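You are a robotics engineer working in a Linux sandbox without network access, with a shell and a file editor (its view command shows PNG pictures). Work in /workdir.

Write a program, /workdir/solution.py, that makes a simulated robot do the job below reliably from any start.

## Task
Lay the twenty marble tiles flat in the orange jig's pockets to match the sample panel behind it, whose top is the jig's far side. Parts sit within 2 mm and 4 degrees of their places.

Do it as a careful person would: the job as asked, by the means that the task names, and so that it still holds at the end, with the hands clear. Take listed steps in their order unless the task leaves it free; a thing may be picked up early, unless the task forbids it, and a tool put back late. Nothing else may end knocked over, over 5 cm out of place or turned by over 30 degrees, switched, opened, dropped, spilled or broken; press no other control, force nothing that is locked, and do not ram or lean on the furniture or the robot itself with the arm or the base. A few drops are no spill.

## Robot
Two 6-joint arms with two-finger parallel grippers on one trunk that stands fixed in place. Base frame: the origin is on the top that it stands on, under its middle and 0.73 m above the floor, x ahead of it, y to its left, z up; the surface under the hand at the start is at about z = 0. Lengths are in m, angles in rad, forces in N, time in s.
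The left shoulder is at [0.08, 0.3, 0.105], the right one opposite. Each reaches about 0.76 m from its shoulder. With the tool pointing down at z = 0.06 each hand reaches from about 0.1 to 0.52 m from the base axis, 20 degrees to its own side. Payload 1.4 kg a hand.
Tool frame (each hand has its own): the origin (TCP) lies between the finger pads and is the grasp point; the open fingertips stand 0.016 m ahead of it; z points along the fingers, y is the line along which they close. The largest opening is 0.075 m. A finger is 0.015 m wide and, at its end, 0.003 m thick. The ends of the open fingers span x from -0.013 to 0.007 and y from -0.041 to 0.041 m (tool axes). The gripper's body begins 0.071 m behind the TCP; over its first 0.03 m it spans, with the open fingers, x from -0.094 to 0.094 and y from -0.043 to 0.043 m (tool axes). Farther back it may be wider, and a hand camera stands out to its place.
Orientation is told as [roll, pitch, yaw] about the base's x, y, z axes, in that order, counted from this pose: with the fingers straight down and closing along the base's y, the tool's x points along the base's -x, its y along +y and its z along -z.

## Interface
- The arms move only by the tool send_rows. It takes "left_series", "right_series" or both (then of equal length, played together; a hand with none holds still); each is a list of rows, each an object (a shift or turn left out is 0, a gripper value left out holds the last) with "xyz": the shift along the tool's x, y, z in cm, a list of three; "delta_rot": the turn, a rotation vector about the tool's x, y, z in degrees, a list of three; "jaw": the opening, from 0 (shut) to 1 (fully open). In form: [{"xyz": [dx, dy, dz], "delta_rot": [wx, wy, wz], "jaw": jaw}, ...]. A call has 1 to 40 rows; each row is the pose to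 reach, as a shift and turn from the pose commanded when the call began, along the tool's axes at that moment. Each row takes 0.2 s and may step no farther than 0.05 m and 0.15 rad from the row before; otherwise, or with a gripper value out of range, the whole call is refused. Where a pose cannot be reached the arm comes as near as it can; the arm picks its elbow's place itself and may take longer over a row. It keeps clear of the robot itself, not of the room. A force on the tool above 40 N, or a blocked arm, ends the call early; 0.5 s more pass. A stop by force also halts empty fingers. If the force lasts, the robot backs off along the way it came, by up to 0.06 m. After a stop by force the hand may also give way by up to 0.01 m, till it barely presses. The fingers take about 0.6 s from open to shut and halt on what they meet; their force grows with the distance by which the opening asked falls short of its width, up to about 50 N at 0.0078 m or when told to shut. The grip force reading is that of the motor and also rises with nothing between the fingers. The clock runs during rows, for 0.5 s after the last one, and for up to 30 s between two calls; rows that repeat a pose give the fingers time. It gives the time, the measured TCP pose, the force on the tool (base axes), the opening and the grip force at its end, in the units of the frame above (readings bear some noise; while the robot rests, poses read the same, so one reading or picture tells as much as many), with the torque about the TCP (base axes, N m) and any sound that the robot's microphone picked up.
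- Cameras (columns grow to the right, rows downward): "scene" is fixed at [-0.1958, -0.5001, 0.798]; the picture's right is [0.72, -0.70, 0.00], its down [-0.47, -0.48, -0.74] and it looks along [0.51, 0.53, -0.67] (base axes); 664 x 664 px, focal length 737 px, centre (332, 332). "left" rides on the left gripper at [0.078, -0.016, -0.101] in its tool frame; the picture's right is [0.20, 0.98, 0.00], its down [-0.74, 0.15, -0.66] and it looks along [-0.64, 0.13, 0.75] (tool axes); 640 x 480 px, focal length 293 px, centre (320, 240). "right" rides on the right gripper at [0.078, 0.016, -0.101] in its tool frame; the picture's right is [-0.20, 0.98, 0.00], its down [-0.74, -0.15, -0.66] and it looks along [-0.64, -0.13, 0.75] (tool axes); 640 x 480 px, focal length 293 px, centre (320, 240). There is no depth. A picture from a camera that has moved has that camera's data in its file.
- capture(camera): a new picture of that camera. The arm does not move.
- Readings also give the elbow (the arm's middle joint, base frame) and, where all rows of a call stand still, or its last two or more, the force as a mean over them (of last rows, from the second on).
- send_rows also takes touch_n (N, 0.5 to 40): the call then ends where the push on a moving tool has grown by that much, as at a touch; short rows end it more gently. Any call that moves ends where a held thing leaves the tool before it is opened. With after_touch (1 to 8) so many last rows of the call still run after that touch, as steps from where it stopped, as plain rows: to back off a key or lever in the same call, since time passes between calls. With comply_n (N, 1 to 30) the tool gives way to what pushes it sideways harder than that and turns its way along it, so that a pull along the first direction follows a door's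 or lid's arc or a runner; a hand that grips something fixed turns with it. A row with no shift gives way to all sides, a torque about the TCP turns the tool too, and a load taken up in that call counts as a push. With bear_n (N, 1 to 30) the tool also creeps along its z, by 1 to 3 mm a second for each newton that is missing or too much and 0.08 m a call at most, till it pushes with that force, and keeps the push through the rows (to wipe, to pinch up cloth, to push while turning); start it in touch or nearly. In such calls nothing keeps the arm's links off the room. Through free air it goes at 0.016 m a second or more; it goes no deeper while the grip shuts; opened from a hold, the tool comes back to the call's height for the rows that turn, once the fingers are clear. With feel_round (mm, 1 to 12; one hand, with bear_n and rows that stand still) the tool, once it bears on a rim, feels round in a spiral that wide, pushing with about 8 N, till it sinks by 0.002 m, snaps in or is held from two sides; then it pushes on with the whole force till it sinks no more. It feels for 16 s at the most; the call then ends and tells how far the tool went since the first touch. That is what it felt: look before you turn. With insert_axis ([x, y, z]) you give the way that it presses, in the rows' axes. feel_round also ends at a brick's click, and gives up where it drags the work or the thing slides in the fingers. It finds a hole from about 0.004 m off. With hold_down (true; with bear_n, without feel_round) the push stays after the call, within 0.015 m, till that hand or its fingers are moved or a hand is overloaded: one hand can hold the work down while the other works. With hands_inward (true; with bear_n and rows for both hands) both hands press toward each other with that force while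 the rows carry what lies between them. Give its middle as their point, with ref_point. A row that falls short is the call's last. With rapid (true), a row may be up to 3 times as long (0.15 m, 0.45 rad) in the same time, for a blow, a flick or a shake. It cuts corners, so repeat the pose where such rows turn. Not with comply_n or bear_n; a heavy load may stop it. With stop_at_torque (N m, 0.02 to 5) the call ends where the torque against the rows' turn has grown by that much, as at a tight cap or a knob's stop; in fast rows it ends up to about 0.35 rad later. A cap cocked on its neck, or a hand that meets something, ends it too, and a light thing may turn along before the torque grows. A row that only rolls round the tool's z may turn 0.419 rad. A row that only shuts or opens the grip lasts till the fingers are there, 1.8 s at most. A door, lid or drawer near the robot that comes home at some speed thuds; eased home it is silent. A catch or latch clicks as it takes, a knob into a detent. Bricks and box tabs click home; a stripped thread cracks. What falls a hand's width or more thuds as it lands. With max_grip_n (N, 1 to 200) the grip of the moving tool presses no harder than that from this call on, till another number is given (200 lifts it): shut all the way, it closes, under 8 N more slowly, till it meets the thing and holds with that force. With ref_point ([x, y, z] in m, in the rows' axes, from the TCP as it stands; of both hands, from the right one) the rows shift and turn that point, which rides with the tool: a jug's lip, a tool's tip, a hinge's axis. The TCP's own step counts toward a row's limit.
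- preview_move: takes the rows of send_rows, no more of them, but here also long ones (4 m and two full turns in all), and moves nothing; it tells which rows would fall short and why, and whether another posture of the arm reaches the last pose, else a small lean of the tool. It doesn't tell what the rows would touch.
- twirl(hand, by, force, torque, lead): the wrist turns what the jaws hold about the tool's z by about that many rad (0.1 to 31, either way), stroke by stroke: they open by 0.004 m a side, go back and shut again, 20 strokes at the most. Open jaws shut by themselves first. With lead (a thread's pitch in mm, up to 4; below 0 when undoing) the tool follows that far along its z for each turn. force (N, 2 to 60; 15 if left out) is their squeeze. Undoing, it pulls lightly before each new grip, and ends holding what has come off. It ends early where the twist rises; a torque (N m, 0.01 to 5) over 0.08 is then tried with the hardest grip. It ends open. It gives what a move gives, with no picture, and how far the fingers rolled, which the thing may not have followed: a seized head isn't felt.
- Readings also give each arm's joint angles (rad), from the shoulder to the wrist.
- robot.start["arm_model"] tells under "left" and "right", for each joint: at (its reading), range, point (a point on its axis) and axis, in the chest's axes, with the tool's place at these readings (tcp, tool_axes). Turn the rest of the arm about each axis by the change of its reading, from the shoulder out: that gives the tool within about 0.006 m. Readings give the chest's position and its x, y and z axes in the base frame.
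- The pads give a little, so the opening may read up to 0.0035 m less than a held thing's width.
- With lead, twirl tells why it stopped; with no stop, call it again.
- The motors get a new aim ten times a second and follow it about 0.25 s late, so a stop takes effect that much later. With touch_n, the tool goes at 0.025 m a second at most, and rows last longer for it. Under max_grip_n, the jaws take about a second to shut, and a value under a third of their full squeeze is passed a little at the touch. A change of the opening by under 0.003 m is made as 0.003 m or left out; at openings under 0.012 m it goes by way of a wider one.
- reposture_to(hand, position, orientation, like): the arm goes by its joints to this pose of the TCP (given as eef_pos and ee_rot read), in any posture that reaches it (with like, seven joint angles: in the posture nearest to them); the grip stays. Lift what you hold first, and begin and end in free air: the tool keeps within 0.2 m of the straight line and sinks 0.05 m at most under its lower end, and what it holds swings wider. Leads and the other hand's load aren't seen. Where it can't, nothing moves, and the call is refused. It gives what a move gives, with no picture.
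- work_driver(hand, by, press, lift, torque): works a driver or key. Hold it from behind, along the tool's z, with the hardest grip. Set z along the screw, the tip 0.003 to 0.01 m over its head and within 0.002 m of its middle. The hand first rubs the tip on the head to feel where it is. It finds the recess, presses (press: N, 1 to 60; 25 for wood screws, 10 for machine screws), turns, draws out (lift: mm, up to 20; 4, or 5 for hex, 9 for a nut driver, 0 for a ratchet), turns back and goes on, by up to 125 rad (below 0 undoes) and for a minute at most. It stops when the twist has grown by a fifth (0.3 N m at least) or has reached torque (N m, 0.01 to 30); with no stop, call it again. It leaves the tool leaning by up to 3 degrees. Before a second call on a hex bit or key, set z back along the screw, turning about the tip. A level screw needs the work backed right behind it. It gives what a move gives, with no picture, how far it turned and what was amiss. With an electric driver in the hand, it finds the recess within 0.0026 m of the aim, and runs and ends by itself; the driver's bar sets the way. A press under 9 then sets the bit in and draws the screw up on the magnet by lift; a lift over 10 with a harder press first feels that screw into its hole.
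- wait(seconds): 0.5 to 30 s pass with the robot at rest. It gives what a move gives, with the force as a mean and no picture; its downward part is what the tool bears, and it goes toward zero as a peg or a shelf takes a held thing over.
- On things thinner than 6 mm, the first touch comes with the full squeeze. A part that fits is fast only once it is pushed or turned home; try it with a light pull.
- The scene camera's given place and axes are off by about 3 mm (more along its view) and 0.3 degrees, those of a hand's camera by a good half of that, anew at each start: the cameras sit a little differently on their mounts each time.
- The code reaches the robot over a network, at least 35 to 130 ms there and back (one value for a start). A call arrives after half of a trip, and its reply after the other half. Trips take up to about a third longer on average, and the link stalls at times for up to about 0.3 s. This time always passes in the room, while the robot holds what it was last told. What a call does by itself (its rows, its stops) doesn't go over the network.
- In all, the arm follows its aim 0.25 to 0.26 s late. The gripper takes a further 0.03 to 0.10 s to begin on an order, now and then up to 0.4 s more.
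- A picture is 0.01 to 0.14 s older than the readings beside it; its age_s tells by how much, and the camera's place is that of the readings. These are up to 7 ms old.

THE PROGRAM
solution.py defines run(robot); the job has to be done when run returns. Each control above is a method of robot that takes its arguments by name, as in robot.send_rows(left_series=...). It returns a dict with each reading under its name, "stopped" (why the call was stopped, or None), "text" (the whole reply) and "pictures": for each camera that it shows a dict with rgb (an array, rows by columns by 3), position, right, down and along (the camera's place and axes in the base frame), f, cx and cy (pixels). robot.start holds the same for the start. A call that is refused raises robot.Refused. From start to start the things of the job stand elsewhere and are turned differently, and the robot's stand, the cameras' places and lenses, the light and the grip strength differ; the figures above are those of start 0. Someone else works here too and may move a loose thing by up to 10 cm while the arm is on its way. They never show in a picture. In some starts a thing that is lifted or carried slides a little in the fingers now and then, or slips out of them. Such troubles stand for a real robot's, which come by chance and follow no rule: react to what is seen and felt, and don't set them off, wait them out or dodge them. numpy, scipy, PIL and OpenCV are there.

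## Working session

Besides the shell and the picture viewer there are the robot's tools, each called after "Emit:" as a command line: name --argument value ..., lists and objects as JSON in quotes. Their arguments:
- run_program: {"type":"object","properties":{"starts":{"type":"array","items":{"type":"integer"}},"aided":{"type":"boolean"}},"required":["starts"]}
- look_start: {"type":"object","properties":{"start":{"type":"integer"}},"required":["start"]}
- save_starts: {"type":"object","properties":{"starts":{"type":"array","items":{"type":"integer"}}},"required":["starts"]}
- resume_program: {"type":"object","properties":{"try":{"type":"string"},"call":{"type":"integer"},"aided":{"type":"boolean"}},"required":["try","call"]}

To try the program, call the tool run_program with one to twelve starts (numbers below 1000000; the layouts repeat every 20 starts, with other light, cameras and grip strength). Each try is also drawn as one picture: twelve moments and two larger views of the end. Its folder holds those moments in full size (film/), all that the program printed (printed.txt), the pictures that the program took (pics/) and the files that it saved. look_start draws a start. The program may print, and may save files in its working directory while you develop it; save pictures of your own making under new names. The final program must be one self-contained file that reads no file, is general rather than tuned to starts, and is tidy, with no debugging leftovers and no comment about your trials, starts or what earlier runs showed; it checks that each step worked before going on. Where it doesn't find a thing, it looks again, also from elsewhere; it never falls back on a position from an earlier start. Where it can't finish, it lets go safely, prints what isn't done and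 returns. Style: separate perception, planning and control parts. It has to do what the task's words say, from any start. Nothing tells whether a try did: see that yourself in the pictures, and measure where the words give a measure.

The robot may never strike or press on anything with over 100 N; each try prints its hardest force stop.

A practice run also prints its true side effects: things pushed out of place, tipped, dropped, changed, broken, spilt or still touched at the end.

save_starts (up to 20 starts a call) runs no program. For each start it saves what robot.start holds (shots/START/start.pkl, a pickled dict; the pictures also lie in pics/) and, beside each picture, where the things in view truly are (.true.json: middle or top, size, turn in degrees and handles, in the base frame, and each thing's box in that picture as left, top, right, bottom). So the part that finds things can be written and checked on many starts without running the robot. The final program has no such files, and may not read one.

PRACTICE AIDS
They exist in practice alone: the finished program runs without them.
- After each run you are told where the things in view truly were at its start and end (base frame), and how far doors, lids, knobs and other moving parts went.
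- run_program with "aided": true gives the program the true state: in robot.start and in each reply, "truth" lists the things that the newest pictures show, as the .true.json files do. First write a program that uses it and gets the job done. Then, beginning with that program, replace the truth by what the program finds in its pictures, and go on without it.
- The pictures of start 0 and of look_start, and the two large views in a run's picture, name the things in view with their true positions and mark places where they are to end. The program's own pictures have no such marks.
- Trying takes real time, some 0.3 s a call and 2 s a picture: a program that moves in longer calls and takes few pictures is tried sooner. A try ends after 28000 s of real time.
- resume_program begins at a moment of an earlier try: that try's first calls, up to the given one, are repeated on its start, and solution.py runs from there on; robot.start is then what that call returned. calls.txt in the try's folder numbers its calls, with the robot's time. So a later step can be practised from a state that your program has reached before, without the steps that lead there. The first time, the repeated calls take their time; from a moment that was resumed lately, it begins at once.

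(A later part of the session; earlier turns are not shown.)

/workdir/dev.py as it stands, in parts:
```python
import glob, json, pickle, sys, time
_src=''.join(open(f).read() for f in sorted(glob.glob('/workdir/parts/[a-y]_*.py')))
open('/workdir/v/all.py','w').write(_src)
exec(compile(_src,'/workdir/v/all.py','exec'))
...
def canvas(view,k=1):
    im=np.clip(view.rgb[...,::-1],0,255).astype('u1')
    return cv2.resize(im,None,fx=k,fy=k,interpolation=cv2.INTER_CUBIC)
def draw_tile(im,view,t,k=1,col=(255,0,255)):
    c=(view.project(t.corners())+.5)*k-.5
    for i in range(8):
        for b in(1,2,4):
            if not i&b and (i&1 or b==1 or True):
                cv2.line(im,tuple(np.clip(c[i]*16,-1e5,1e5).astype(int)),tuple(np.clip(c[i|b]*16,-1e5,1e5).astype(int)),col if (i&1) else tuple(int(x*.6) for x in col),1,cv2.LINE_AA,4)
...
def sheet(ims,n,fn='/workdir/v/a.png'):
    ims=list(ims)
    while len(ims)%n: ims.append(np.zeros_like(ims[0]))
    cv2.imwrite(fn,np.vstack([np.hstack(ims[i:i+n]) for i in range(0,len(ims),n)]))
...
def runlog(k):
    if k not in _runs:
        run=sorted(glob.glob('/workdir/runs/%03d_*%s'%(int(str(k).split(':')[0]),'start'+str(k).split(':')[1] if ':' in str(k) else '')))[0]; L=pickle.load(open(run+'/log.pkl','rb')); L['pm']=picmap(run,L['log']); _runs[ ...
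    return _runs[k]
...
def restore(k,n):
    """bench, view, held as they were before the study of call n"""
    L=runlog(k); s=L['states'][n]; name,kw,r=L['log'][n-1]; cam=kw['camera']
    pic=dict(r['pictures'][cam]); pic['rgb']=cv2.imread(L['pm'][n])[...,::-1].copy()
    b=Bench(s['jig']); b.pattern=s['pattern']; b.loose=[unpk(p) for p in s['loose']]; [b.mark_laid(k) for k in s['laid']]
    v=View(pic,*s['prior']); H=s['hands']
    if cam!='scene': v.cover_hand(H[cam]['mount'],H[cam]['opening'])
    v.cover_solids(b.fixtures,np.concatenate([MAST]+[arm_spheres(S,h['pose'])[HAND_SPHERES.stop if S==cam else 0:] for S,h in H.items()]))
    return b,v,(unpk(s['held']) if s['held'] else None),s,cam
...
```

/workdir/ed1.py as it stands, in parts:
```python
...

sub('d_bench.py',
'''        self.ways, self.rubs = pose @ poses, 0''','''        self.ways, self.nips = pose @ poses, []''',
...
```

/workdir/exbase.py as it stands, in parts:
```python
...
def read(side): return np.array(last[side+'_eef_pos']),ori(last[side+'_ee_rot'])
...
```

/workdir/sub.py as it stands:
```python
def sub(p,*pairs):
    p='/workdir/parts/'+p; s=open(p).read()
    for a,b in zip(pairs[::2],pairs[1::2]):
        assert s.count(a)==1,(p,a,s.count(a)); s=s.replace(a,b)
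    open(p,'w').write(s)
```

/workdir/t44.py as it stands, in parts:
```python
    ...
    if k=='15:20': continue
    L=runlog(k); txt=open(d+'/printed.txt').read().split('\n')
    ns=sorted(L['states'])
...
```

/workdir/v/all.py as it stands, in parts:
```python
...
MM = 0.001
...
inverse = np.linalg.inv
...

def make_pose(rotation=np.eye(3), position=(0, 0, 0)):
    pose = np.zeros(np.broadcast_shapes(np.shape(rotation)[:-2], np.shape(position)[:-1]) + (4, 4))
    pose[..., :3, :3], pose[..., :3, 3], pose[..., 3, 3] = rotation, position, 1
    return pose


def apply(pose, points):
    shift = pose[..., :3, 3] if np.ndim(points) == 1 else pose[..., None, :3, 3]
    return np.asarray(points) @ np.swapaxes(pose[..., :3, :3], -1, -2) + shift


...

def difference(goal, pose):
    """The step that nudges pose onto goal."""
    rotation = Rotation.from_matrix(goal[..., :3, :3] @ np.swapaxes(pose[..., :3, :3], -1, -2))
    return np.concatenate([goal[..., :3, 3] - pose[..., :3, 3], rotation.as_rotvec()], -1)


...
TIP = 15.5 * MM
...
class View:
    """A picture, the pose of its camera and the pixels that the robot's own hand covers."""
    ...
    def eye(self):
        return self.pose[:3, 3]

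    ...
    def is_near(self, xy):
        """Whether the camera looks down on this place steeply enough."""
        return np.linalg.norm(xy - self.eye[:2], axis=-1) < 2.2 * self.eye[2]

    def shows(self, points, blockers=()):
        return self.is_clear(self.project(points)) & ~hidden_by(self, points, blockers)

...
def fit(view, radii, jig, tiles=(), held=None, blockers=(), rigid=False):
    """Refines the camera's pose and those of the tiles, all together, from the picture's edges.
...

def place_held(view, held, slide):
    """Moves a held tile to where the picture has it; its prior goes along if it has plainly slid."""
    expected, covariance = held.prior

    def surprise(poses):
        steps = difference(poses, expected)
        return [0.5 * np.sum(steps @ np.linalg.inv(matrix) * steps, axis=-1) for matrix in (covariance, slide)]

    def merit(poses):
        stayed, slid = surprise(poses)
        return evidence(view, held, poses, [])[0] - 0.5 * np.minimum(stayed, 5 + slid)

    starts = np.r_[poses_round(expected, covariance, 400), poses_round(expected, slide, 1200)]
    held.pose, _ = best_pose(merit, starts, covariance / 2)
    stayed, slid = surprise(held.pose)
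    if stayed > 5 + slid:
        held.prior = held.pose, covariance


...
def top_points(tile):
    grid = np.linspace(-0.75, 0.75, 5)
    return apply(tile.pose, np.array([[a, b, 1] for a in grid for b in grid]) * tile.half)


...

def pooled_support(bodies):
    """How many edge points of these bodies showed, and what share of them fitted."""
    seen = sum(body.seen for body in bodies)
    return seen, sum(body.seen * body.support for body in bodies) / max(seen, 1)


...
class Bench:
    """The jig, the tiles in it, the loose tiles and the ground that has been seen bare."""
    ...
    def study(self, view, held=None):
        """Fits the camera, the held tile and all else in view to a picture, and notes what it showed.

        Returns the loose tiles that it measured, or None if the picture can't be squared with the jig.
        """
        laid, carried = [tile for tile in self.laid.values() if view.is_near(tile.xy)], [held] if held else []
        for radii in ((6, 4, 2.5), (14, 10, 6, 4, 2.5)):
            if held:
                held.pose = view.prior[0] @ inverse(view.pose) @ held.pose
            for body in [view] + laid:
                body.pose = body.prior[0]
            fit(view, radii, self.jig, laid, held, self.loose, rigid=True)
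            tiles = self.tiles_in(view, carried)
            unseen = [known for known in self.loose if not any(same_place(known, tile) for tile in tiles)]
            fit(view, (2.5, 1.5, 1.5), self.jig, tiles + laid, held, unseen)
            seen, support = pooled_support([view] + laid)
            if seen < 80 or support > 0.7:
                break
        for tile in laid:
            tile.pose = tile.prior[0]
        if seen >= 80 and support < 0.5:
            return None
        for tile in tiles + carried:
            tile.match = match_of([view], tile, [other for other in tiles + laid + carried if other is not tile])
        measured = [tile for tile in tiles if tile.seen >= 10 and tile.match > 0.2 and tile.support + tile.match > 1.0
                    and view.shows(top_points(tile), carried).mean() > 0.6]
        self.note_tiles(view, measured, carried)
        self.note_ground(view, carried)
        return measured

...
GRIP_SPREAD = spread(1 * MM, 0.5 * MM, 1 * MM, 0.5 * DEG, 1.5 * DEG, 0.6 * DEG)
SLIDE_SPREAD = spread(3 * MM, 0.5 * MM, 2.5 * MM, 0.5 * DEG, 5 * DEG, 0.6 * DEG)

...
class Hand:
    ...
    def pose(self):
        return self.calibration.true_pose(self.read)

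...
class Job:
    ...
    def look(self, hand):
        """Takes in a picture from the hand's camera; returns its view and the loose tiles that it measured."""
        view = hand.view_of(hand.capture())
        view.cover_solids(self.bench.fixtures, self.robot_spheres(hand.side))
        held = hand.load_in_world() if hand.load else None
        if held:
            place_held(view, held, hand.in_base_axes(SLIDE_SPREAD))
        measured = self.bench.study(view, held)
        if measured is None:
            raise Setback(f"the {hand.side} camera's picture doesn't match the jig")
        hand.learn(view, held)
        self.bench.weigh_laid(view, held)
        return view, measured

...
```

```bash
cd /workdir && python - <<'E'
from sub import sub
sub('d_bench.py','''        laid, carried = [tile for tile in self.laid.values() if view.is_near(tile.xy)], [held] if held else []
''','''        laid, carried = [tile for tile in self.laid.values() if view.is_near(tile.xy)], [held] if held else []
        far = [tile for tile in self.laid.values() if tile not in laid]
''','fit(view, radii, self.jig, laid, held, self.loose, rigid=True)','fit(view, radii, self.jig, laid, held, self.loose + far, rigid=True)',
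'tiles + laid, held, unseen)','tiles + laid, held, unseen + far)')
E
cat > t72.py <<'E'
import sys,glob,pickle,numpy as np
def mod(d):
    src=open('dev.py').read().replace("/workdir/parts/",d).replace("open('/workdir/v/all.py','w').write(_src)","")
    g={}; exec(src,g); return g
A,B=mod('/workdir/old/p20/'),mod('/workdir/parts/')
zmax=float(sys.argv[1])
for d in sorted(glob.glob('runs/02[2-7]_*/log.pkl')):
    k='%d:%s'%(int(d[5:8]),d.split('start')[1].split('/')[0]); L=A['runlog'](k); B['_runs'][k]=L
    txt=open(d.replace('log.pkl','printed.txt')).read()
    for n,s in L['states'].items():
        if n<1 or L['log'][n-1][0]!='capture' or L['log'][n-1][1]['camera']=='scene': continue
        bad=any(l.startswith('[%d '%n) and "doesn't match" in l for l in txt.split('\n'))
        if s['prior'][0][2,3]>zmax and not bad: continue
        out=[]
        for G in (A,B):
            b,v,h,s,cam=G['restore'](k,n)
            if h: G['place_held'](v,h,G['SLIDE_SPREAD'])
            r=b.study(v,h); laid=[t for t in b.laid.values() if v.is_near(t.xy)]
            dd=G['difference'](v.pose,v.prior[0])
            out.append('%d/%.2f meas %s %s %s'%(*G['pooled_support']([v]+laid),None if r is None else len(r),(dd[:3]*1e3).round(1),np.degrees(dd[3:]).round(1)))
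        print(k,n,'z%.3f'%s['prior'][0][2,3],'BAD' if bad else '','H' if h else '','|',out[0],'|',out[1] if out[1]!=out[0] else 'same',flush=True)
    A['_runs'].clear(); B['_runs'].clear()
E
timeout 570 python t72.py 0.085
```

```text
22:26 525 z0.080   | 0/0.00 meas 1 [-0.3 -0.   1.5] [-0. -0. -0.] | same
22:26 528 z0.044   | 0/0.00 meas 0 [0. 0. 0.] [0. 0. 0.] | same
22:26 537 z0.080  H | 257/0.89 meas 0 [ 3.  -1.5 -0.8] [-0.4 -0.1  0. ] | 216/0.99 meas 0 [ 2.6 -1.1 -0.1] [-0.2  0.1 -0.1]
22:36 722 z0.072   | 0/0.00 meas 1 [-1.  -0.6  3. ] [-0.   0.3  0. ] | same
22:36 730 z0.083   | 0/0.00 meas 0 [ 0. -0.  0.] [-0. -0.  0.] | same
22:36 734 z0.072   | 0/0.00 meas 1 [-0.8 -0.5  2.7] [-0.1  0.3  0. ] | same
22:36 741 z0.079   | 0/0.00 meas 0 [-0.2 -0.1 -0.1] [-0.  0.  0.] | same
22:36 745 z0.067   | 0/0.00 meas 1 [-0.6 -0.4  2. ] [0.  0.3 0. ] | same
22:36 754 z0.081   | 0/0.00 meas 0 [0.3 0.2 0. ] [-0.1  0.   0.1] | same
22:36 758 z0.069   | 0/0.00 meas 1 [-0.3 -0.2  1.2] [-0.   0.2  0. ] | same
22:36 768 z0.072   | 0/0.00 meas 1 [ 0.4  0.2 -0.4] [-0.   0.2 -0. ] | same
22:36 775 z0.072   | 0/0.00 meas 1 [-0.3 -0.2  1.2] [-0.1  0.1  0. ] | same
22:36 781 z0.071   | 0/0.00 meas 1 [-0.  -0.   0.5] [-0.   0.2 -0. ] | same
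22:37 605 z0.077   | 0/0.00 meas 1 [ 0.3 -0.   0.2] [ 0.   0.3 -0. ] | same
22:39 643 z0.081   | 0/0.00 meas 1 [-0.4 -0.   2.1] [0.2 0.2 0. ] | same
22:39 647 z0.042   | 0/0.00 meas 0 [0. 0. 0.] [0. 0. 0.] | same
22:39 653 z0.081 BAD H | 83/0.10 meas None [-0.1  0.4  0.5] [-0.1 -0.1  0. ] | 0/0.00 meas 0 [0. 0. 0.] [0. 0. 0.]
22:39 655 z0.084 BAD H | 192/0.17 meas None [-1.3 -0.8  0.2] [0.1 0.2 0. ] | 0/0.00 meas 0 [0. 0. 0.] [0. 0. 0.]
22:46 626 z0.068   | 0/0.00 meas 1 [ 0.3 -0.  -0.9] [ 0.  -0.1 -0. ] | same
22:46 670 z0.084   | 0/0.00 meas 1 [-0.5 -0.1  2.2] [-0. -0. -0.] | same
22:46 676 z0.046   | 0/0.00 meas 0 [0. 0. 0.] [0. 0. 0.] | same
22:46 683 z0.083 BAD H | 128/0.17 meas None [ 0.  -0.6  0.7] [-0.1 -0.  -0. ] | 0/0.00 meas 0 [0. 0. 0.] [0. 0. 0.]
23:44 457 z0.129 BAD  | 99/0.37 meas None [3.  5.7 2.9] [ 0.4  0.2 -0.5] | 23/0.91 meas 2 [-0.3  2.1 -3. ] [-0.   0.6 -0. ]
23:56 654 z0.071   | 0/0.00 meas 1 [-0.9 -0.4  2.6] [-0.  0. -0.] | same
23:56 658 z0.036   | 0/0.00 meas 0 [0. 0. 0.] [0. 0. 0.] | same
23:56 667 z0.035   | 0/0.00 meas 0 [0. 0. 0.] [0. 0. 0.] | same
23:56 674 z0.078  H | 210/0.76 meas 0 [0.3 0.7 1.6] [0.1 0.1 0.1] | 170/0.95 meas 0 [-0.1  0.4  1.9] [0.1 0.1 0.1]
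23:66 438 z0.085   | 0/0.00 meas 1 [-0.4  0.   1.5] [0. 0. 0.] | same
23:66 441 z0.044   | 0/0.00 meas 0 [0. 0. 0.] [0. 0. 0.] | same
23:66 447 z0.084  H | 259/0.95 meas 0 [ 2.4 -1.3  0.3] [-0.4  0.2 -0.1] | 247/0.99 meas 0 [ 2.2 -1.2  0.4] [-0.4  0.2 -0.1]
23:66 492 z0.070   | 0/0.00 meas 1 [ 0.3  0.  -1.5] [-0.1 -0.3 -0. ] | same
23:76 511 z0.078   | 0/0.00 meas 1 [-0.7 -0.4  1.9] [-0.   0.1  0. ] | same
23:76 513 z0.069   | 0/0.00 meas 1 [-0.1 -0.   0.2] [-0.1  0.1  0. ] | same
23:76 517 z0.036   | 0/0.00 meas 0 [0. 0. 0.] [0. 0. 0.] | same
23:76 526 z0.074 BAD H | 101/0.37 meas None [-2.6  5.2  5.2] [0.3 0.1 0.2] | 7/1.00 meas 0 [0.2 0.2 0.3] [ 0.1 -0.  -0. ]
23:76 528 z0.077  H | 109/0.95 meas 0 [2.8 1.5 0.2] [ 0.2  0.  -0.1] | same
23:96 778 z0.069   | 0/0.00 meas 1 [-0.7 -0.3  1.8] [-0.1  0.2  0. ] | same
23:96 782 z0.035   | 0/0.00 meas 0 [0. 0. 0.] [0. 0. 0.] | same
23:96 794 z0.078  H | 207/0.79 meas 0 [1.2 2.  1.5] [-0.  -0.1  0. ] | 173/0.97 meas 0 [1.2 2.  1.5] [-0. -0.  0.]
24:116 611 z0.072   | 0/0.00 meas 1 [-1.1 -0.6  3.3] [-0.1  0.1  0. ] | same
24:116 616 z0.034   | 0/0.00 meas 0 [0. 0. 0.] [0. 0. 0.] | same
24:57 567 z0.080   | 0/0.00 meas 1 [-0.3  0.1  0.4] [-0. -0.  0.] | same
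25:136 664 z0.083   | 0/0.00 meas 1 [-0.4 -0.4  0.5] [ 0.1 -0.4  0. ] | same
25:136 666 z0.069   | 0/0.00 meas 1 [-0.2 -0.1  0.1] [ 0.  -0.2 -0. ] | same
25:136 670 z0.037   | 0/0.00 meas 0 [0. 0. 0.] [0. 0. 0.] | same
25:136 678 z0.075  H | 234/0.74 meas 0 [-0.1 -0.2 -0.2] [-0.   0.1  0.1] | 189/0.88 meas 0 [-0.4 -0.6  0.1] [-0.1  0.2  0. ]
25:156 640 z0.070   | 0/0.00 meas 1 [-1.2 -0.7  3.3] [-0.1  0.1  0. ] | same
25:156 643 z0.034   | 0/0.00 meas 0 [0. 0. 0.] [0. 0. 0.] | same
25:156 648 z0.074  H | 132/0.69 meas 0 [ 2.3  2.3 -0.7] [ 0.1 -0.4 -0.2] | 100/0.82 meas 0 [1.4 1.3 0.2] [ 0.  -0.2 -0.1]
25:42 685 z0.058   | 0/0.00 meas 0 [0. 0. 0.] [0. 0. 0.] | same
25:42 690 z0.059   | 0/0.00 meas 0 [0. 0. 0.] [0. 0. 0.] | same
27:216 540 z0.077   | 0/0.00 meas 1 [-0.5 -0.3  1.4] [-0.1  0.2 -0. ] | same
27:216 542 z0.069   | 0/0.00 meas 0 [0.1 0.  0. ] [-0. -0.  0.] | same
27:216 597 z0.070   | 0/0.00 meas 1 [-0.8 -0.3  2.4] [-0.1  0.2  0. ] | same
27:216 600 z0.035   | 0/0.00 meas 0 [0. 0. 0.] [0. 0. 0.] | same
27:216 605 z0.072 BAD H | 87/0.36 meas None [-1.  -0.1 -0.2] [0.4 0.3 0.1] | 0/0.00 meas 0 [0. 0. 0.] [0. 0. 0.]
27:216 607 z0.072  H | 211/0.73 meas 0 [1.5 1.5 1.3] [ 0.3 -0.   0.1] | 135/0.90 meas 0 [0.7 0.9 1.9] [ 0.3  0.1 -0. ]
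```

```bash
cd /workdir && cat > t73.py <<'E'
from dev import *
View.is_near=lambda s,xy: np.linalg.norm(xy-s.eye[:2],axis=-1)<max(2.2*s.eye[2],0.16)
ims=[]
for k,n in [('22:26',528),('22:39',647),('22:46',676),('23:56',658),('23:56',667),('23:66',441),('23:76',517),('23:96',782),('24:116',616),('25:136',670),('25:156',643),('25:42',685),('25:42',690),('27:216',600),('22:36',741),('27:216',542)]:
    b,v,h,s,cam=restore(k,n); before=list(b.loose)
    r=b.study(v,h); dd=difference(v.pose,v.prior[0])
    H=s['hands'][cam]; tool0=v.prior[0]@inverse(H['mount']); tool=v.pose@inverse(H['mount'])
    tip=apply(tool0,[0,0,TIP]); t0=min(before,key=lambda t:np.linalg.norm(t.pose[:3,3]-tip))
    msg='%s %d cam %s'%(k,n,(dd[:3]/MM).round(1))
    im=canvas(v,2)
    for t in r or []:
        msg+=' | %s %d/%.2f/%.2f moved %s in hand %s -> %s'%(t.colour,t.seen,t.support,t.match,((t.pose-t0.pose)[:3,3]/MM).round(1),((inverse(tool0)@t0.pose)[:3,3]/MM).round(1),((inverse(tool)@t.pose)[:3,3]/MM).round(1))
        draw_tile(im,v,t,2)
    print(msg,flush=True)
    im=im[220:560,400:880].copy(); cv2.putText(im,'%s %d'%(k,n),(5,20),0,.6,(255,0,255),2); ims.append(im)
sheet(ims,4)
E
timeout 570 python t73.py
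```

```text
22:26 528 cam [ 0.1  0.  -0.8] | red 64/0.81/0.40 moved [-1.2 -0.1 -0. ] in hand [ 1.2 -0.4 15.9] -> [ 2.2 -0.1 14.9]
22:39 647 cam [ 0.4 -0.2 -0.5] | yellow 64/0.69/0.38 moved [-1.1  2.1  0. ] in hand [-0.4 -0.4 13.3] -> [ 0.5  1.7 11.7]
22:46 676 cam [ 0.5  0.2 -1.2] | red 61/0.85/0.35 moved [-0.7 -1.   0. ] in hand [-1.7  0.5 15.7] -> [-1.1 -0.4 14. ]
23:56 658 cam [-0.  -0.1 -0.6] | yellow 57/0.93/0.57 moved [-0.5 -0.3 -0. ] in hand [ 2.1 -0.  16.6] -> [ 2.8 -0.  16.3]
23:56 667 cam [ 0.2  0.1 -0.8] | yellow 55/0.93/0.57 moved [3.2 1.8 0. ] in hand [-1.4 -0.3 16.3] -> [-3.8  0.1 18.5]
23:66 441 cam [-0.1 -0.   0.1] | red 59/0.85/0.41 moved [-0.5  1.1 -0. ] in hand [-0.5 -0.3 15. ] -> [-0.1  0.8 14.9]
23:76 517 cam [ 0.1  0.  -0.8] | yellow 57/0.96/0.59 moved [-2.1 -1.4  0.1] in hand [ 0.7  0.  17.1] -> [ 2.5 -0.4 15.1]
23:96 782 cam [-0.3 -0.1  0.3] | yellow 11/1.00/0.52 moved [-0.2 -0.5 -0. ] in hand [-1.6 -0.4 16.1] -> [-1.4 -0.8 16.2]
24:116 616 cam [-0.2 -0.1 -0. ] | yellow 59/0.97/0.58 moved [-0.6 -0.1 -0. ] in hand [-0.8  0.1 15.4] -> [-0.2  0.3 15.4]
25:136 670 cam [ 0.1  0.  -0.2] | yellow 58/0.88/0.53 moved [-2.8  0.5  0. ] in hand [ 1.2  0.6 16.8] -> [ 2.9  2.2 15. ]
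25:156 643 cam [-0.1  0.  -0.2] | yellow 14/1.00/0.65 moved [ 1.9 -2.   0. ] in hand [ 0.1  0.2 15.6] -> [-0.7 -2.5 16.2]
25:42 685 cam [ 0.4 -0.1 -0.8] | red 57/0.95/0.55 moved [-1.1  0.7  0. ] in hand [-0.2 -0.6 15.8] -> [ 0.6  0.1 14.2]
25:42 690 cam [ 0.8 -0.3 -1.6] | red 58/0.84/0.45 moved [-0.7  0.6 -0. ] in hand [ 0.4 -0.  16.7] -> [ 0.8  1.  14.6]
27:216 600 cam [-0.1  0.  -0.1] | yellow 16/0.94/0.44 moved [0.2 1.1 0. ] in hand [ 1.4 -1.2 15.9] -> [ 0.9 -0.3 16.4]
22:36 741 cam [-0.2 -0.1 -0.1]
27:216 542 cam [0.1 0.  0. ]
```

View /workdir/v/a.png

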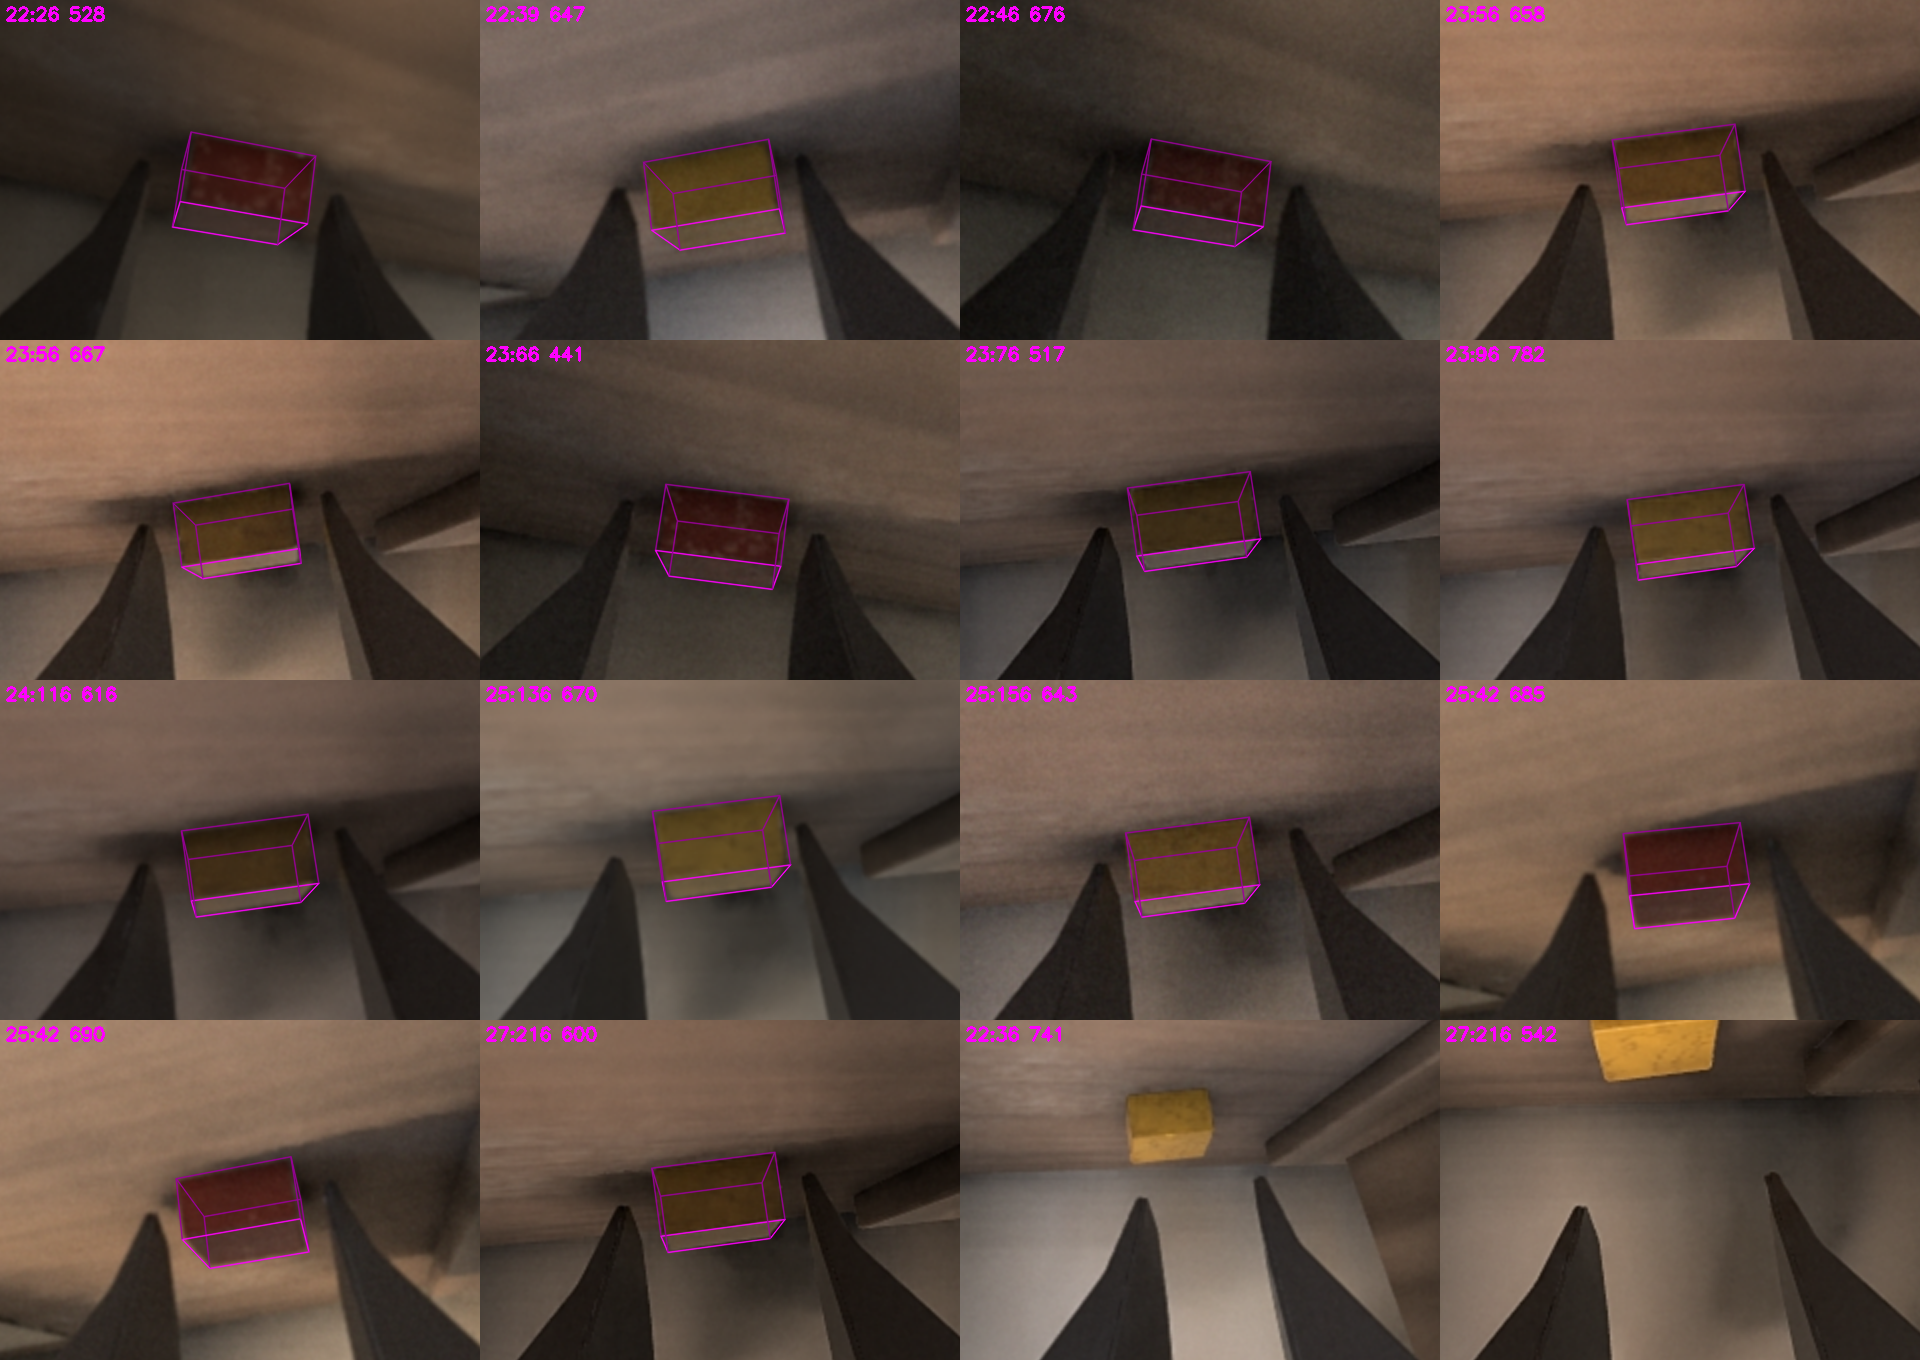

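```bash
cd /workdir && sed -n 310,334p runs/027_start216/printed.txt | cut -c1-200; cat > t74.py <<'E'
from dev import *
L=runlog('27:216'); ims=[]
for n in sorted(L['pm']):
    if 534<=n<=553 or 593<=n<=600:
        r=L['log'][n-1][2]; im=cv2.resize(cv2.imread(L['pm'][n]),(480,360)); cv2.putText(im,str(n),(5,20),0,.7,(255,0,255),2); ims.append(im)
        cam=L['log'][n-1][1]['camera']
        print(n,cam,np.round(r['pictures'][cam]['position'],3),[(t['name'],t.get('middle')) for t in r.get('truth',[]) if 'yellow' in t['name']])
sheet(ims,4)
E
python t74.py
```

```text
[538 782s]      doubt 2:+2.4
[538 782s]   laid 18 seating 2.4 [-0.4, -0.0, 0.0, 0.0, 0.0, 0.0]
[538 782s] PICK right yellow [27, 27, 15] [0.667, -0.119, 0.008] yaw 14 tilt 0 w 27 tilt 40 rim False pocket 9
[540 790s]    look inn [-0.5, -0.3, 1.4, -0.1, 0.2, -0.0] jig 864/0.99 meas 1 loose 2 
[540 790s]      doubt 2:+2.4
[540 790s] SETBACK there is no room to take a yellow tile this way
Setback: there is no room to take a yellow tile this way
[540 790s] PICK right yellow [27, 27, 15] [0.667, -0.117, 0.008] yaw 14 tilt 0 w 27 tilt 45 rim False pocket 9
[542 794s]    look inn [0.1, 0.0, 0.0, -0.0, -0.0, 0.0] jig 864/0.99 meas 0 loose 2 
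[542 794s]      doubt 2:+2.4
[542 794s] SETBACK a yellow tile isn't where it was
Setback: a yellow tile isn't where it was
[542 794s] DRAG left green [57, 27, 15] [0.144, 0.315, 0.007] yaw 115 tilt 0 [-0.06  0.    0.  ] tilt 45 tip [33. 11.]
[545 804s]    look inn [1.6, -1.0, -0.8, -0.1, 0.4, -0.0] jig 447/0.90 meas 1 loose 1 
[545 804s]      doubt 2:+2.4
[551 816s]    look inn [1.3, -0.9, -0.3, 0.0, 0.2, -0.2] jig 251/0.94 meas 0 loose 1 
[551 816s]      doubt 2:+2.4
[551 816s] SETBACK a green tile isn't where it was to slide
Setback: a green tile isn't where it was to slide
[551 816s] PICK left green [57, 27, 15] [0.172, 0.258, 0.007] yaw 115 tilt 0 w 57 tilt 10 rim True pocket 6
[553 821s]    look inn [1.9, 0.5, 1.6, -0.0, 0.3, 0.2] jig 129/0.83 meas 1 loose 1 
[553 821s]      doubt 2:+2.4
[553 821s] SETBACK there is no room to take a green tile this way
Setback: there is no room to take a green tile this way
[553 821s] PICK left green [57, 27, 15] [0.162, 0.262, 0.007] yaw 103 tilt 0 w 57 tilt 15 rim False pocket 6
538 right [ 0.36 -0.03  0.16] [('yellow marble square', None), ('yellow marble square', None)]
540 right [ 0.54 -0.16  0.08] [('yellow marble square', None), ('yellow marble square', None)]
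542 right [ 0.55 -0.16  0.07] [('yellow marble square', None), ('yellow marble square', None)]
545 left [0.12 0.4  0.18] [('yellow marble square', None), ('yellow marble square', None)]
551 left [0.14 0.35 0.19] [('yellow marble square', None), ('yellow marble square', None)]
553 left [0.09 0.21 0.14] [('yellow marble square', None), ('yellow marble square', None)]
593 right [ 0.4  -0.1   0.16] [('yellow marble square', None), ('yellow marble square', None)]
595 scene [ 0.06 -0.19  1.04] [('yellow marble square', None), ('yellow marble square', None)]
597 right [ 0.54 -0.16  0.07] [('yellow marble square', None), ('yellow marble square', None)]
600 right [ 0.54 -0.16  0.04] [('yellow marble square', None), ('yellow marble square', None)]
```

View /workdir/v/a.png

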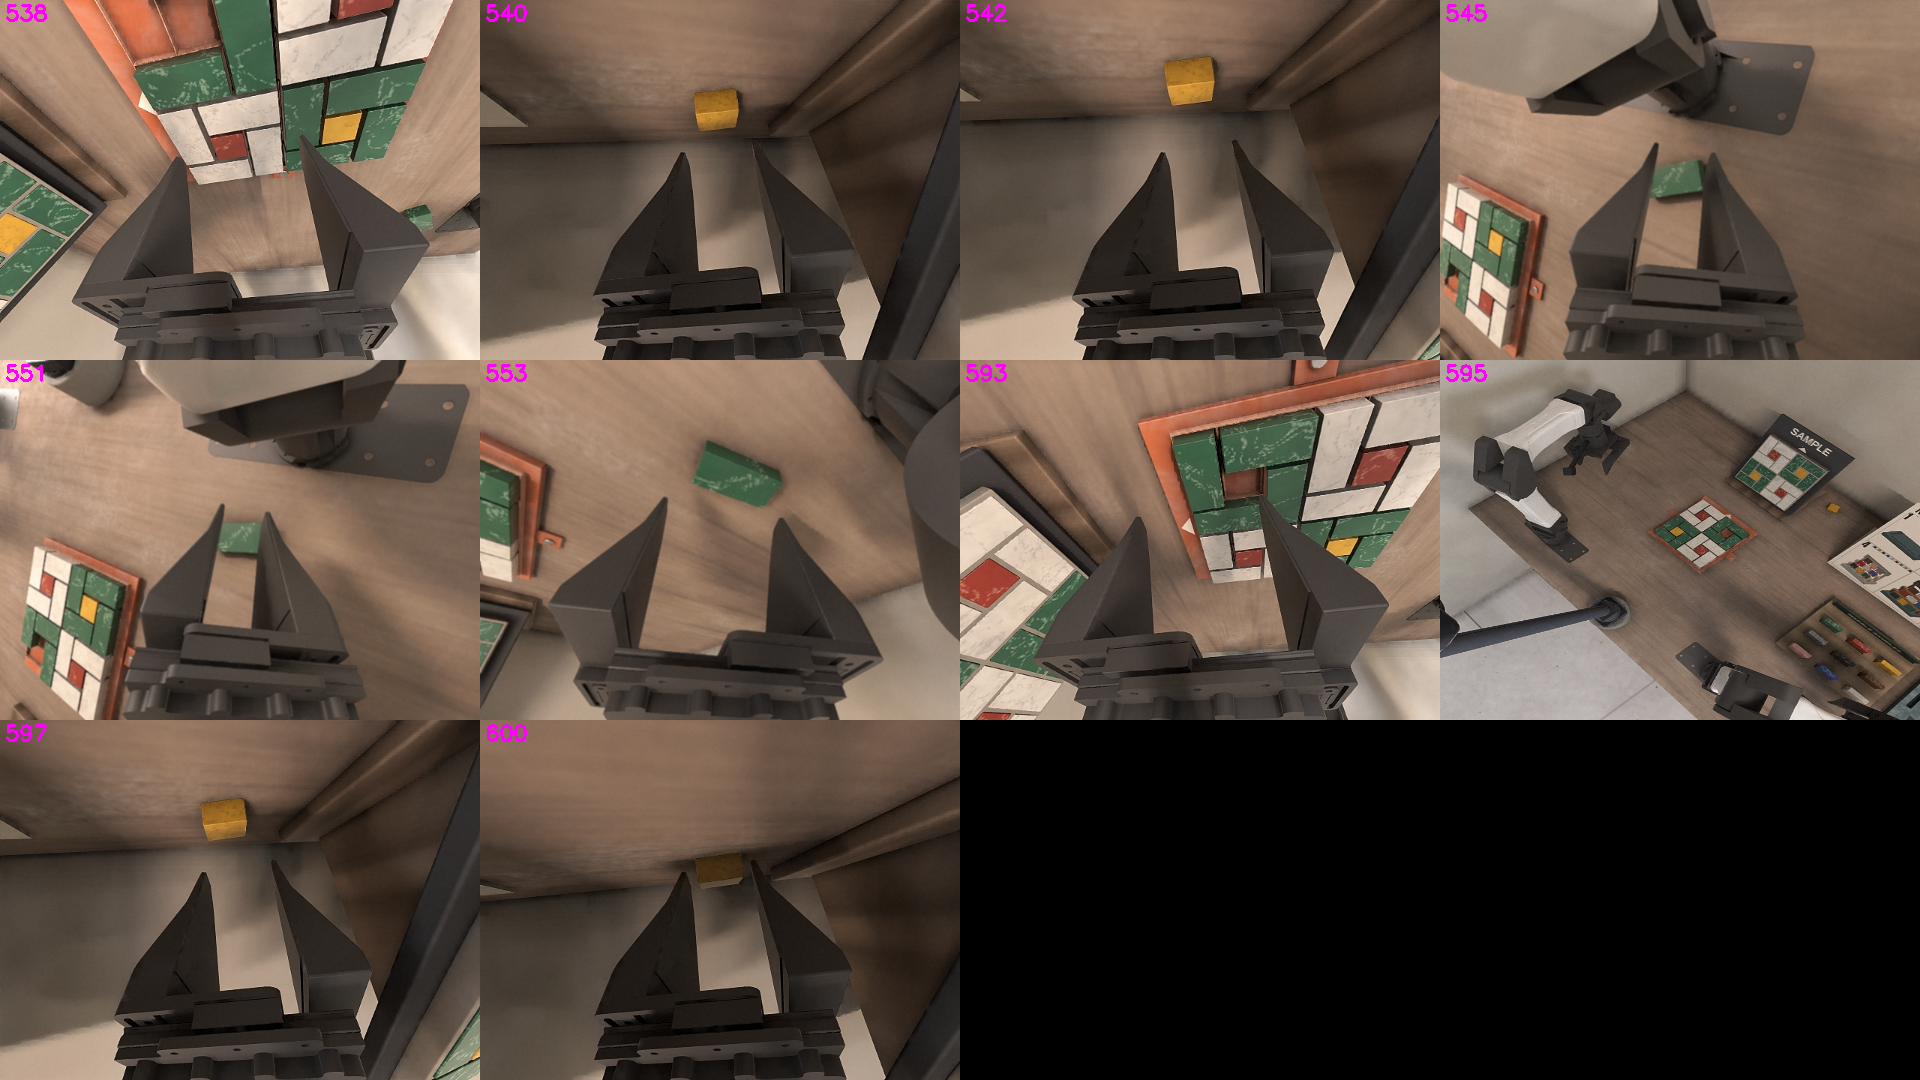

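```bash
cd /workdir && python - <<'E'
from dev import *
L=runlog('27:216')
for n in (538,540,542,545,551,553,593,595,597):
    print(n,[{k:v for k,v in t.items() if k in('position','middle','top','xyz','at','centre','center')} or t for t in L['log'][n-1][2].get('truth',[]) if 'yellow' in t['name']])
E
```

```text
538 [{'centre': [0.676, -0.118, 0.008]}, {'centre': [0.303, 0.095, 0.016]}]
540 [{'centre': [0.676, -0.118, 0.008]}, {'centre': [0.303, 0.095, 0.016]}]
542 [{'centre': [0.676, -0.118, 0.008]}, {'centre': [0.303, 0.095, 0.016]}]
545 [{'centre': [0.676, -0.118, 0.008]}, {'centre': [0.303, 0.095, 0.016]}]
551 [{'centre': [0.676, -0.118, 0.008]}, {'centre': [0.303, 0.095, 0.016]}]
553 [{'centre': [0.676, -0.118, 0.008]}, {'centre': [0.303, 0.095, 0.016]}]
593 [{'centre': [0.676, -0.118, 0.008]}, {'centre': [0.303, 0.095, 0.016]}]
595 [{'centre': [0.676, -0.118, 0.008]}, {'centre': [0.303, 0.095, 0.016]}]
597 [{'centre': [0.676, -0.118, 0.008]}, {'centre': [0.303, 0.095, 0.016]}]
```

```bash
cd /workdir && cat > t75.py <<'E'
from dev import *
ims=[]
for k,n in [('22:36',741),('22:36',730),('22:36',754),('27:216',542),('27:216',551)]:
    b,v,h,s,cam=restore(k,n)
    print(k,n,[(t.colour,t.xy,v.is_near(t.xy),v.shows(top_points(t)).mean()) for t in b.loose])
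    got=[]; f=Bench.tiles_in
    def g(self,view,c):
        r=f(self,view,c); got[:]=r; return r
    Bench.tiles_in=g
    r=b.study(v,h); Bench.tiles_in=f
    im=canvas(v,1); im[v.clear<.5]//=2
    for t in got:
        print('   ',t.colour,t.xy,t.seen,round(t.support,2),round(t.match,2),v.shows(top_points(t)).mean()); draw_tile(im,v,t,1)
    ims.append(im)
sheet(ims,3)
E
python t75.py
```

```text
22:36 741 [('yellow', array([ 0.61, -0.13]), np.True_, np.float64(1.0))]
    yellow [ 0.62 -0.13] 61 0.18 -0.17 1.0
22:36 730 [('yellow', array([ 0.61, -0.13]), np.True_, np.float64(1.0))]
    yellow [ 0.61 -0.13] 49 0.12 -0.24 1.0
22:36 754 [('yellow', array([ 0.61, -0.13]), np.True_, np.float64(1.0))]
    yellow [ 0.62 -0.13] 63 0.24 -0.19 1.0
27:216 542 [('green', array([0.14, 0.31]), np.False_, np.float64(0.0)), ('yellow', array([ 0.67, -0.12]), np.True_, np.float64(1.0))]
    yellow [ 0.67 -0.12] 16 0.38 -0.1 1.0
    yellow [ 0.65 -0.12] 61 0.43 0.47 1.0
27:216 551 [('green', array([0.17, 0.26]), np.True_, np.float64(0.56))]
    green [0.16 0.25] 5 0.0 0.08 0.6
    green [0.16 0.27] 0 0.0 -0.02 0.56
```

View /workdir/v/a.png

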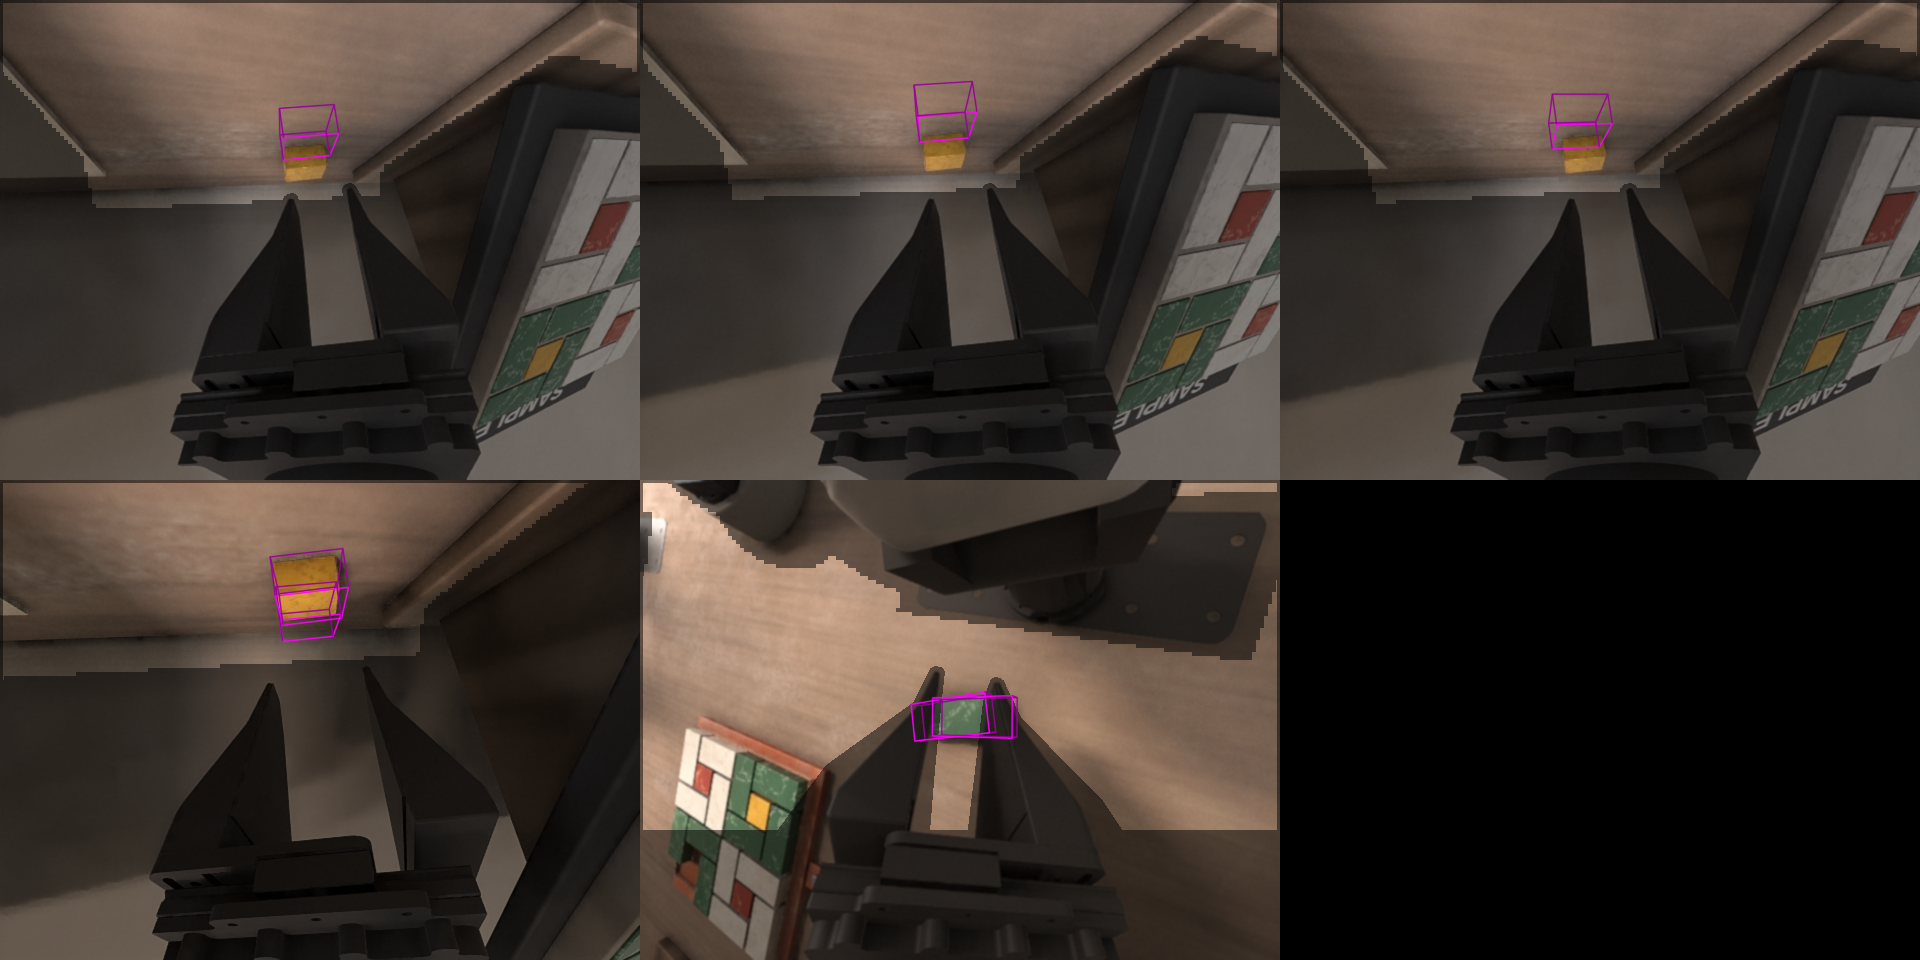

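```bash
cd /workdir && cat > t76.py <<'E'
from dev import *
np.set_printoptions(precision=3)
L=runlog(sys.argv[1]); S=sys.argv[2]
for n in range(int(sys.argv[3]),int(sys.argv[4])+1):
    name,kw,r=L['log'][n-1]
    if name=='capture':
        p=r['pictures'][kw['camera']]; print(n,'cap',np.round(p['position'],4),np.round(p['along'],3),p.get('age_s'),[k for k in r if k not in('pictures','truth')][:6]); continue
    print(n,r['time'],len(kw.get(S+'_series',[])),np.array(r[S+'_eef_pos']),np.array(r[S+'_ee_rot']),'F',r[S+'_ft_force'],'T',r[S+'_torque'],r[S+'_joint angles'],r['stopped'])
E
python t76.py 27:216 right 538 543; python t76.py 27:216 right 595 604
```

```text
538 cap [ 0.356 -0.029  0.157] [ 0.159  0.811 -0.563] 0.044 ['stopped', 'taken']
539 790.4 24 [ 0.664 -0.123  0.06 ] [ 0.025 -0.749  0.407] F [-2.6, -0.8, -0.6] T [0.03, -0.05, 0.0] [0.26, 1.059, 0.0, 0.627, 0.717, 1.447, -0.108] None
540 cap [ 0.544 -0.16   0.081] [ 0.952  0.284 -0.117] 0.027 ['stopped', 'taken']
541 793.6 1 [ 0.668 -0.121  0.064] [ 0.017 -0.852  0.408] F [3.2, 0.8, 0.3] T [-0.06, 0.08, 0.0] [0.258, 0.929, 0.0, 0.913, 0.456, 1.44, -0.099] None
542 cap [ 0.547 -0.158  0.072] [ 0.958  0.285 -0.01 ] 0.04 ['stopped', 'taken']
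543 801.4 28 [ 0.142 -0.519  0.134] [ 0.017 -0.046 -1.235] F [0.5, 0.6, -1.5] T [-0.03, 0.03, -0.02] [-1.227, -0.017, 0.0, 1.801, 1.312, 1.553, 0.009] None
595 cap [ 0.055 -0.187  1.041] [ 0.21   0.232 -0.95 ] 0.04 ['stopped', 'taken']
596 905.3 28 [ 0.659 -0.119  0.066] [ 0.028 -0.847  0.41 ] F [-3.2, -1.7, 0.3] T [-0.02, 0.0, 0.01] [0.264, 0.89, 0.0, 0.97, 0.442, 1.431, -0.099] None
597 cap [ 0.538 -0.158  0.074] [ 0.956  0.294 -0.02 ] 0.029 ['stopped', 'taken']
598 907.1 5 [ 0.664 -0.123  0.047] [ 0.031 -0.85   0.415] F [-4.7, -0.4, -1.1] T [0.0, -0.01, -0.05] [0.251, 0.918, 0.0, 0.997, 0.386, 1.417, -0.108] None
599 908.7 5 [ 0.666 -0.124  0.029] [ 0.031 -0.85   0.415] F [-0.5, 0.1, 0.0] T [-0.01, 0.01, 0.0] [0.25, 0.935, 0.0, 1.035, 0.332, 1.415, -0.11] None
600 cap [ 0.544 -0.163  0.038] [ 0.954  0.301 -0.016] 0.023 ['stopped', 'taken']
601 910.6 1 [ 0.666 -0.125  0.027] [ 0.033 -0.852  0.422] F [-3.2, -0.3, -0.2] T [0.0, 0.0, -0.05] [0.246, 0.937, 0.0, 1.04, 0.323, 1.407, -0.117] None
602 912.6 7 [ 0.664 -0.125  0.051] [ 0.037 -0.833  0.426] F [-1.0, 0.2, -0.1] T [-0.01, 0.04, 0.01] [0.246, 0.93, 0.0, 0.949, 0.442, 1.403, -0.122] None
603 917.3 2 [ 0.664 -0.124  0.068] [ 0.033 -0.838  0.434] F [-2.9, -0.4, -1.5] T [-0.01, -0.04, -0.01] [0.248, 0.925, 0.0, 0.892, 0.499, 1.398, -0.126] None
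604 920.9 15 [ 0.392 -0.121  0.062] [-0.058 -0.825  1.78 ] F [0.5, 0.2, -0.4] T [-0.02, 0.02, 0.0] [0.251, 0.316, 0.0, 1.798, 0.897, 0.75, -1.449] None
```

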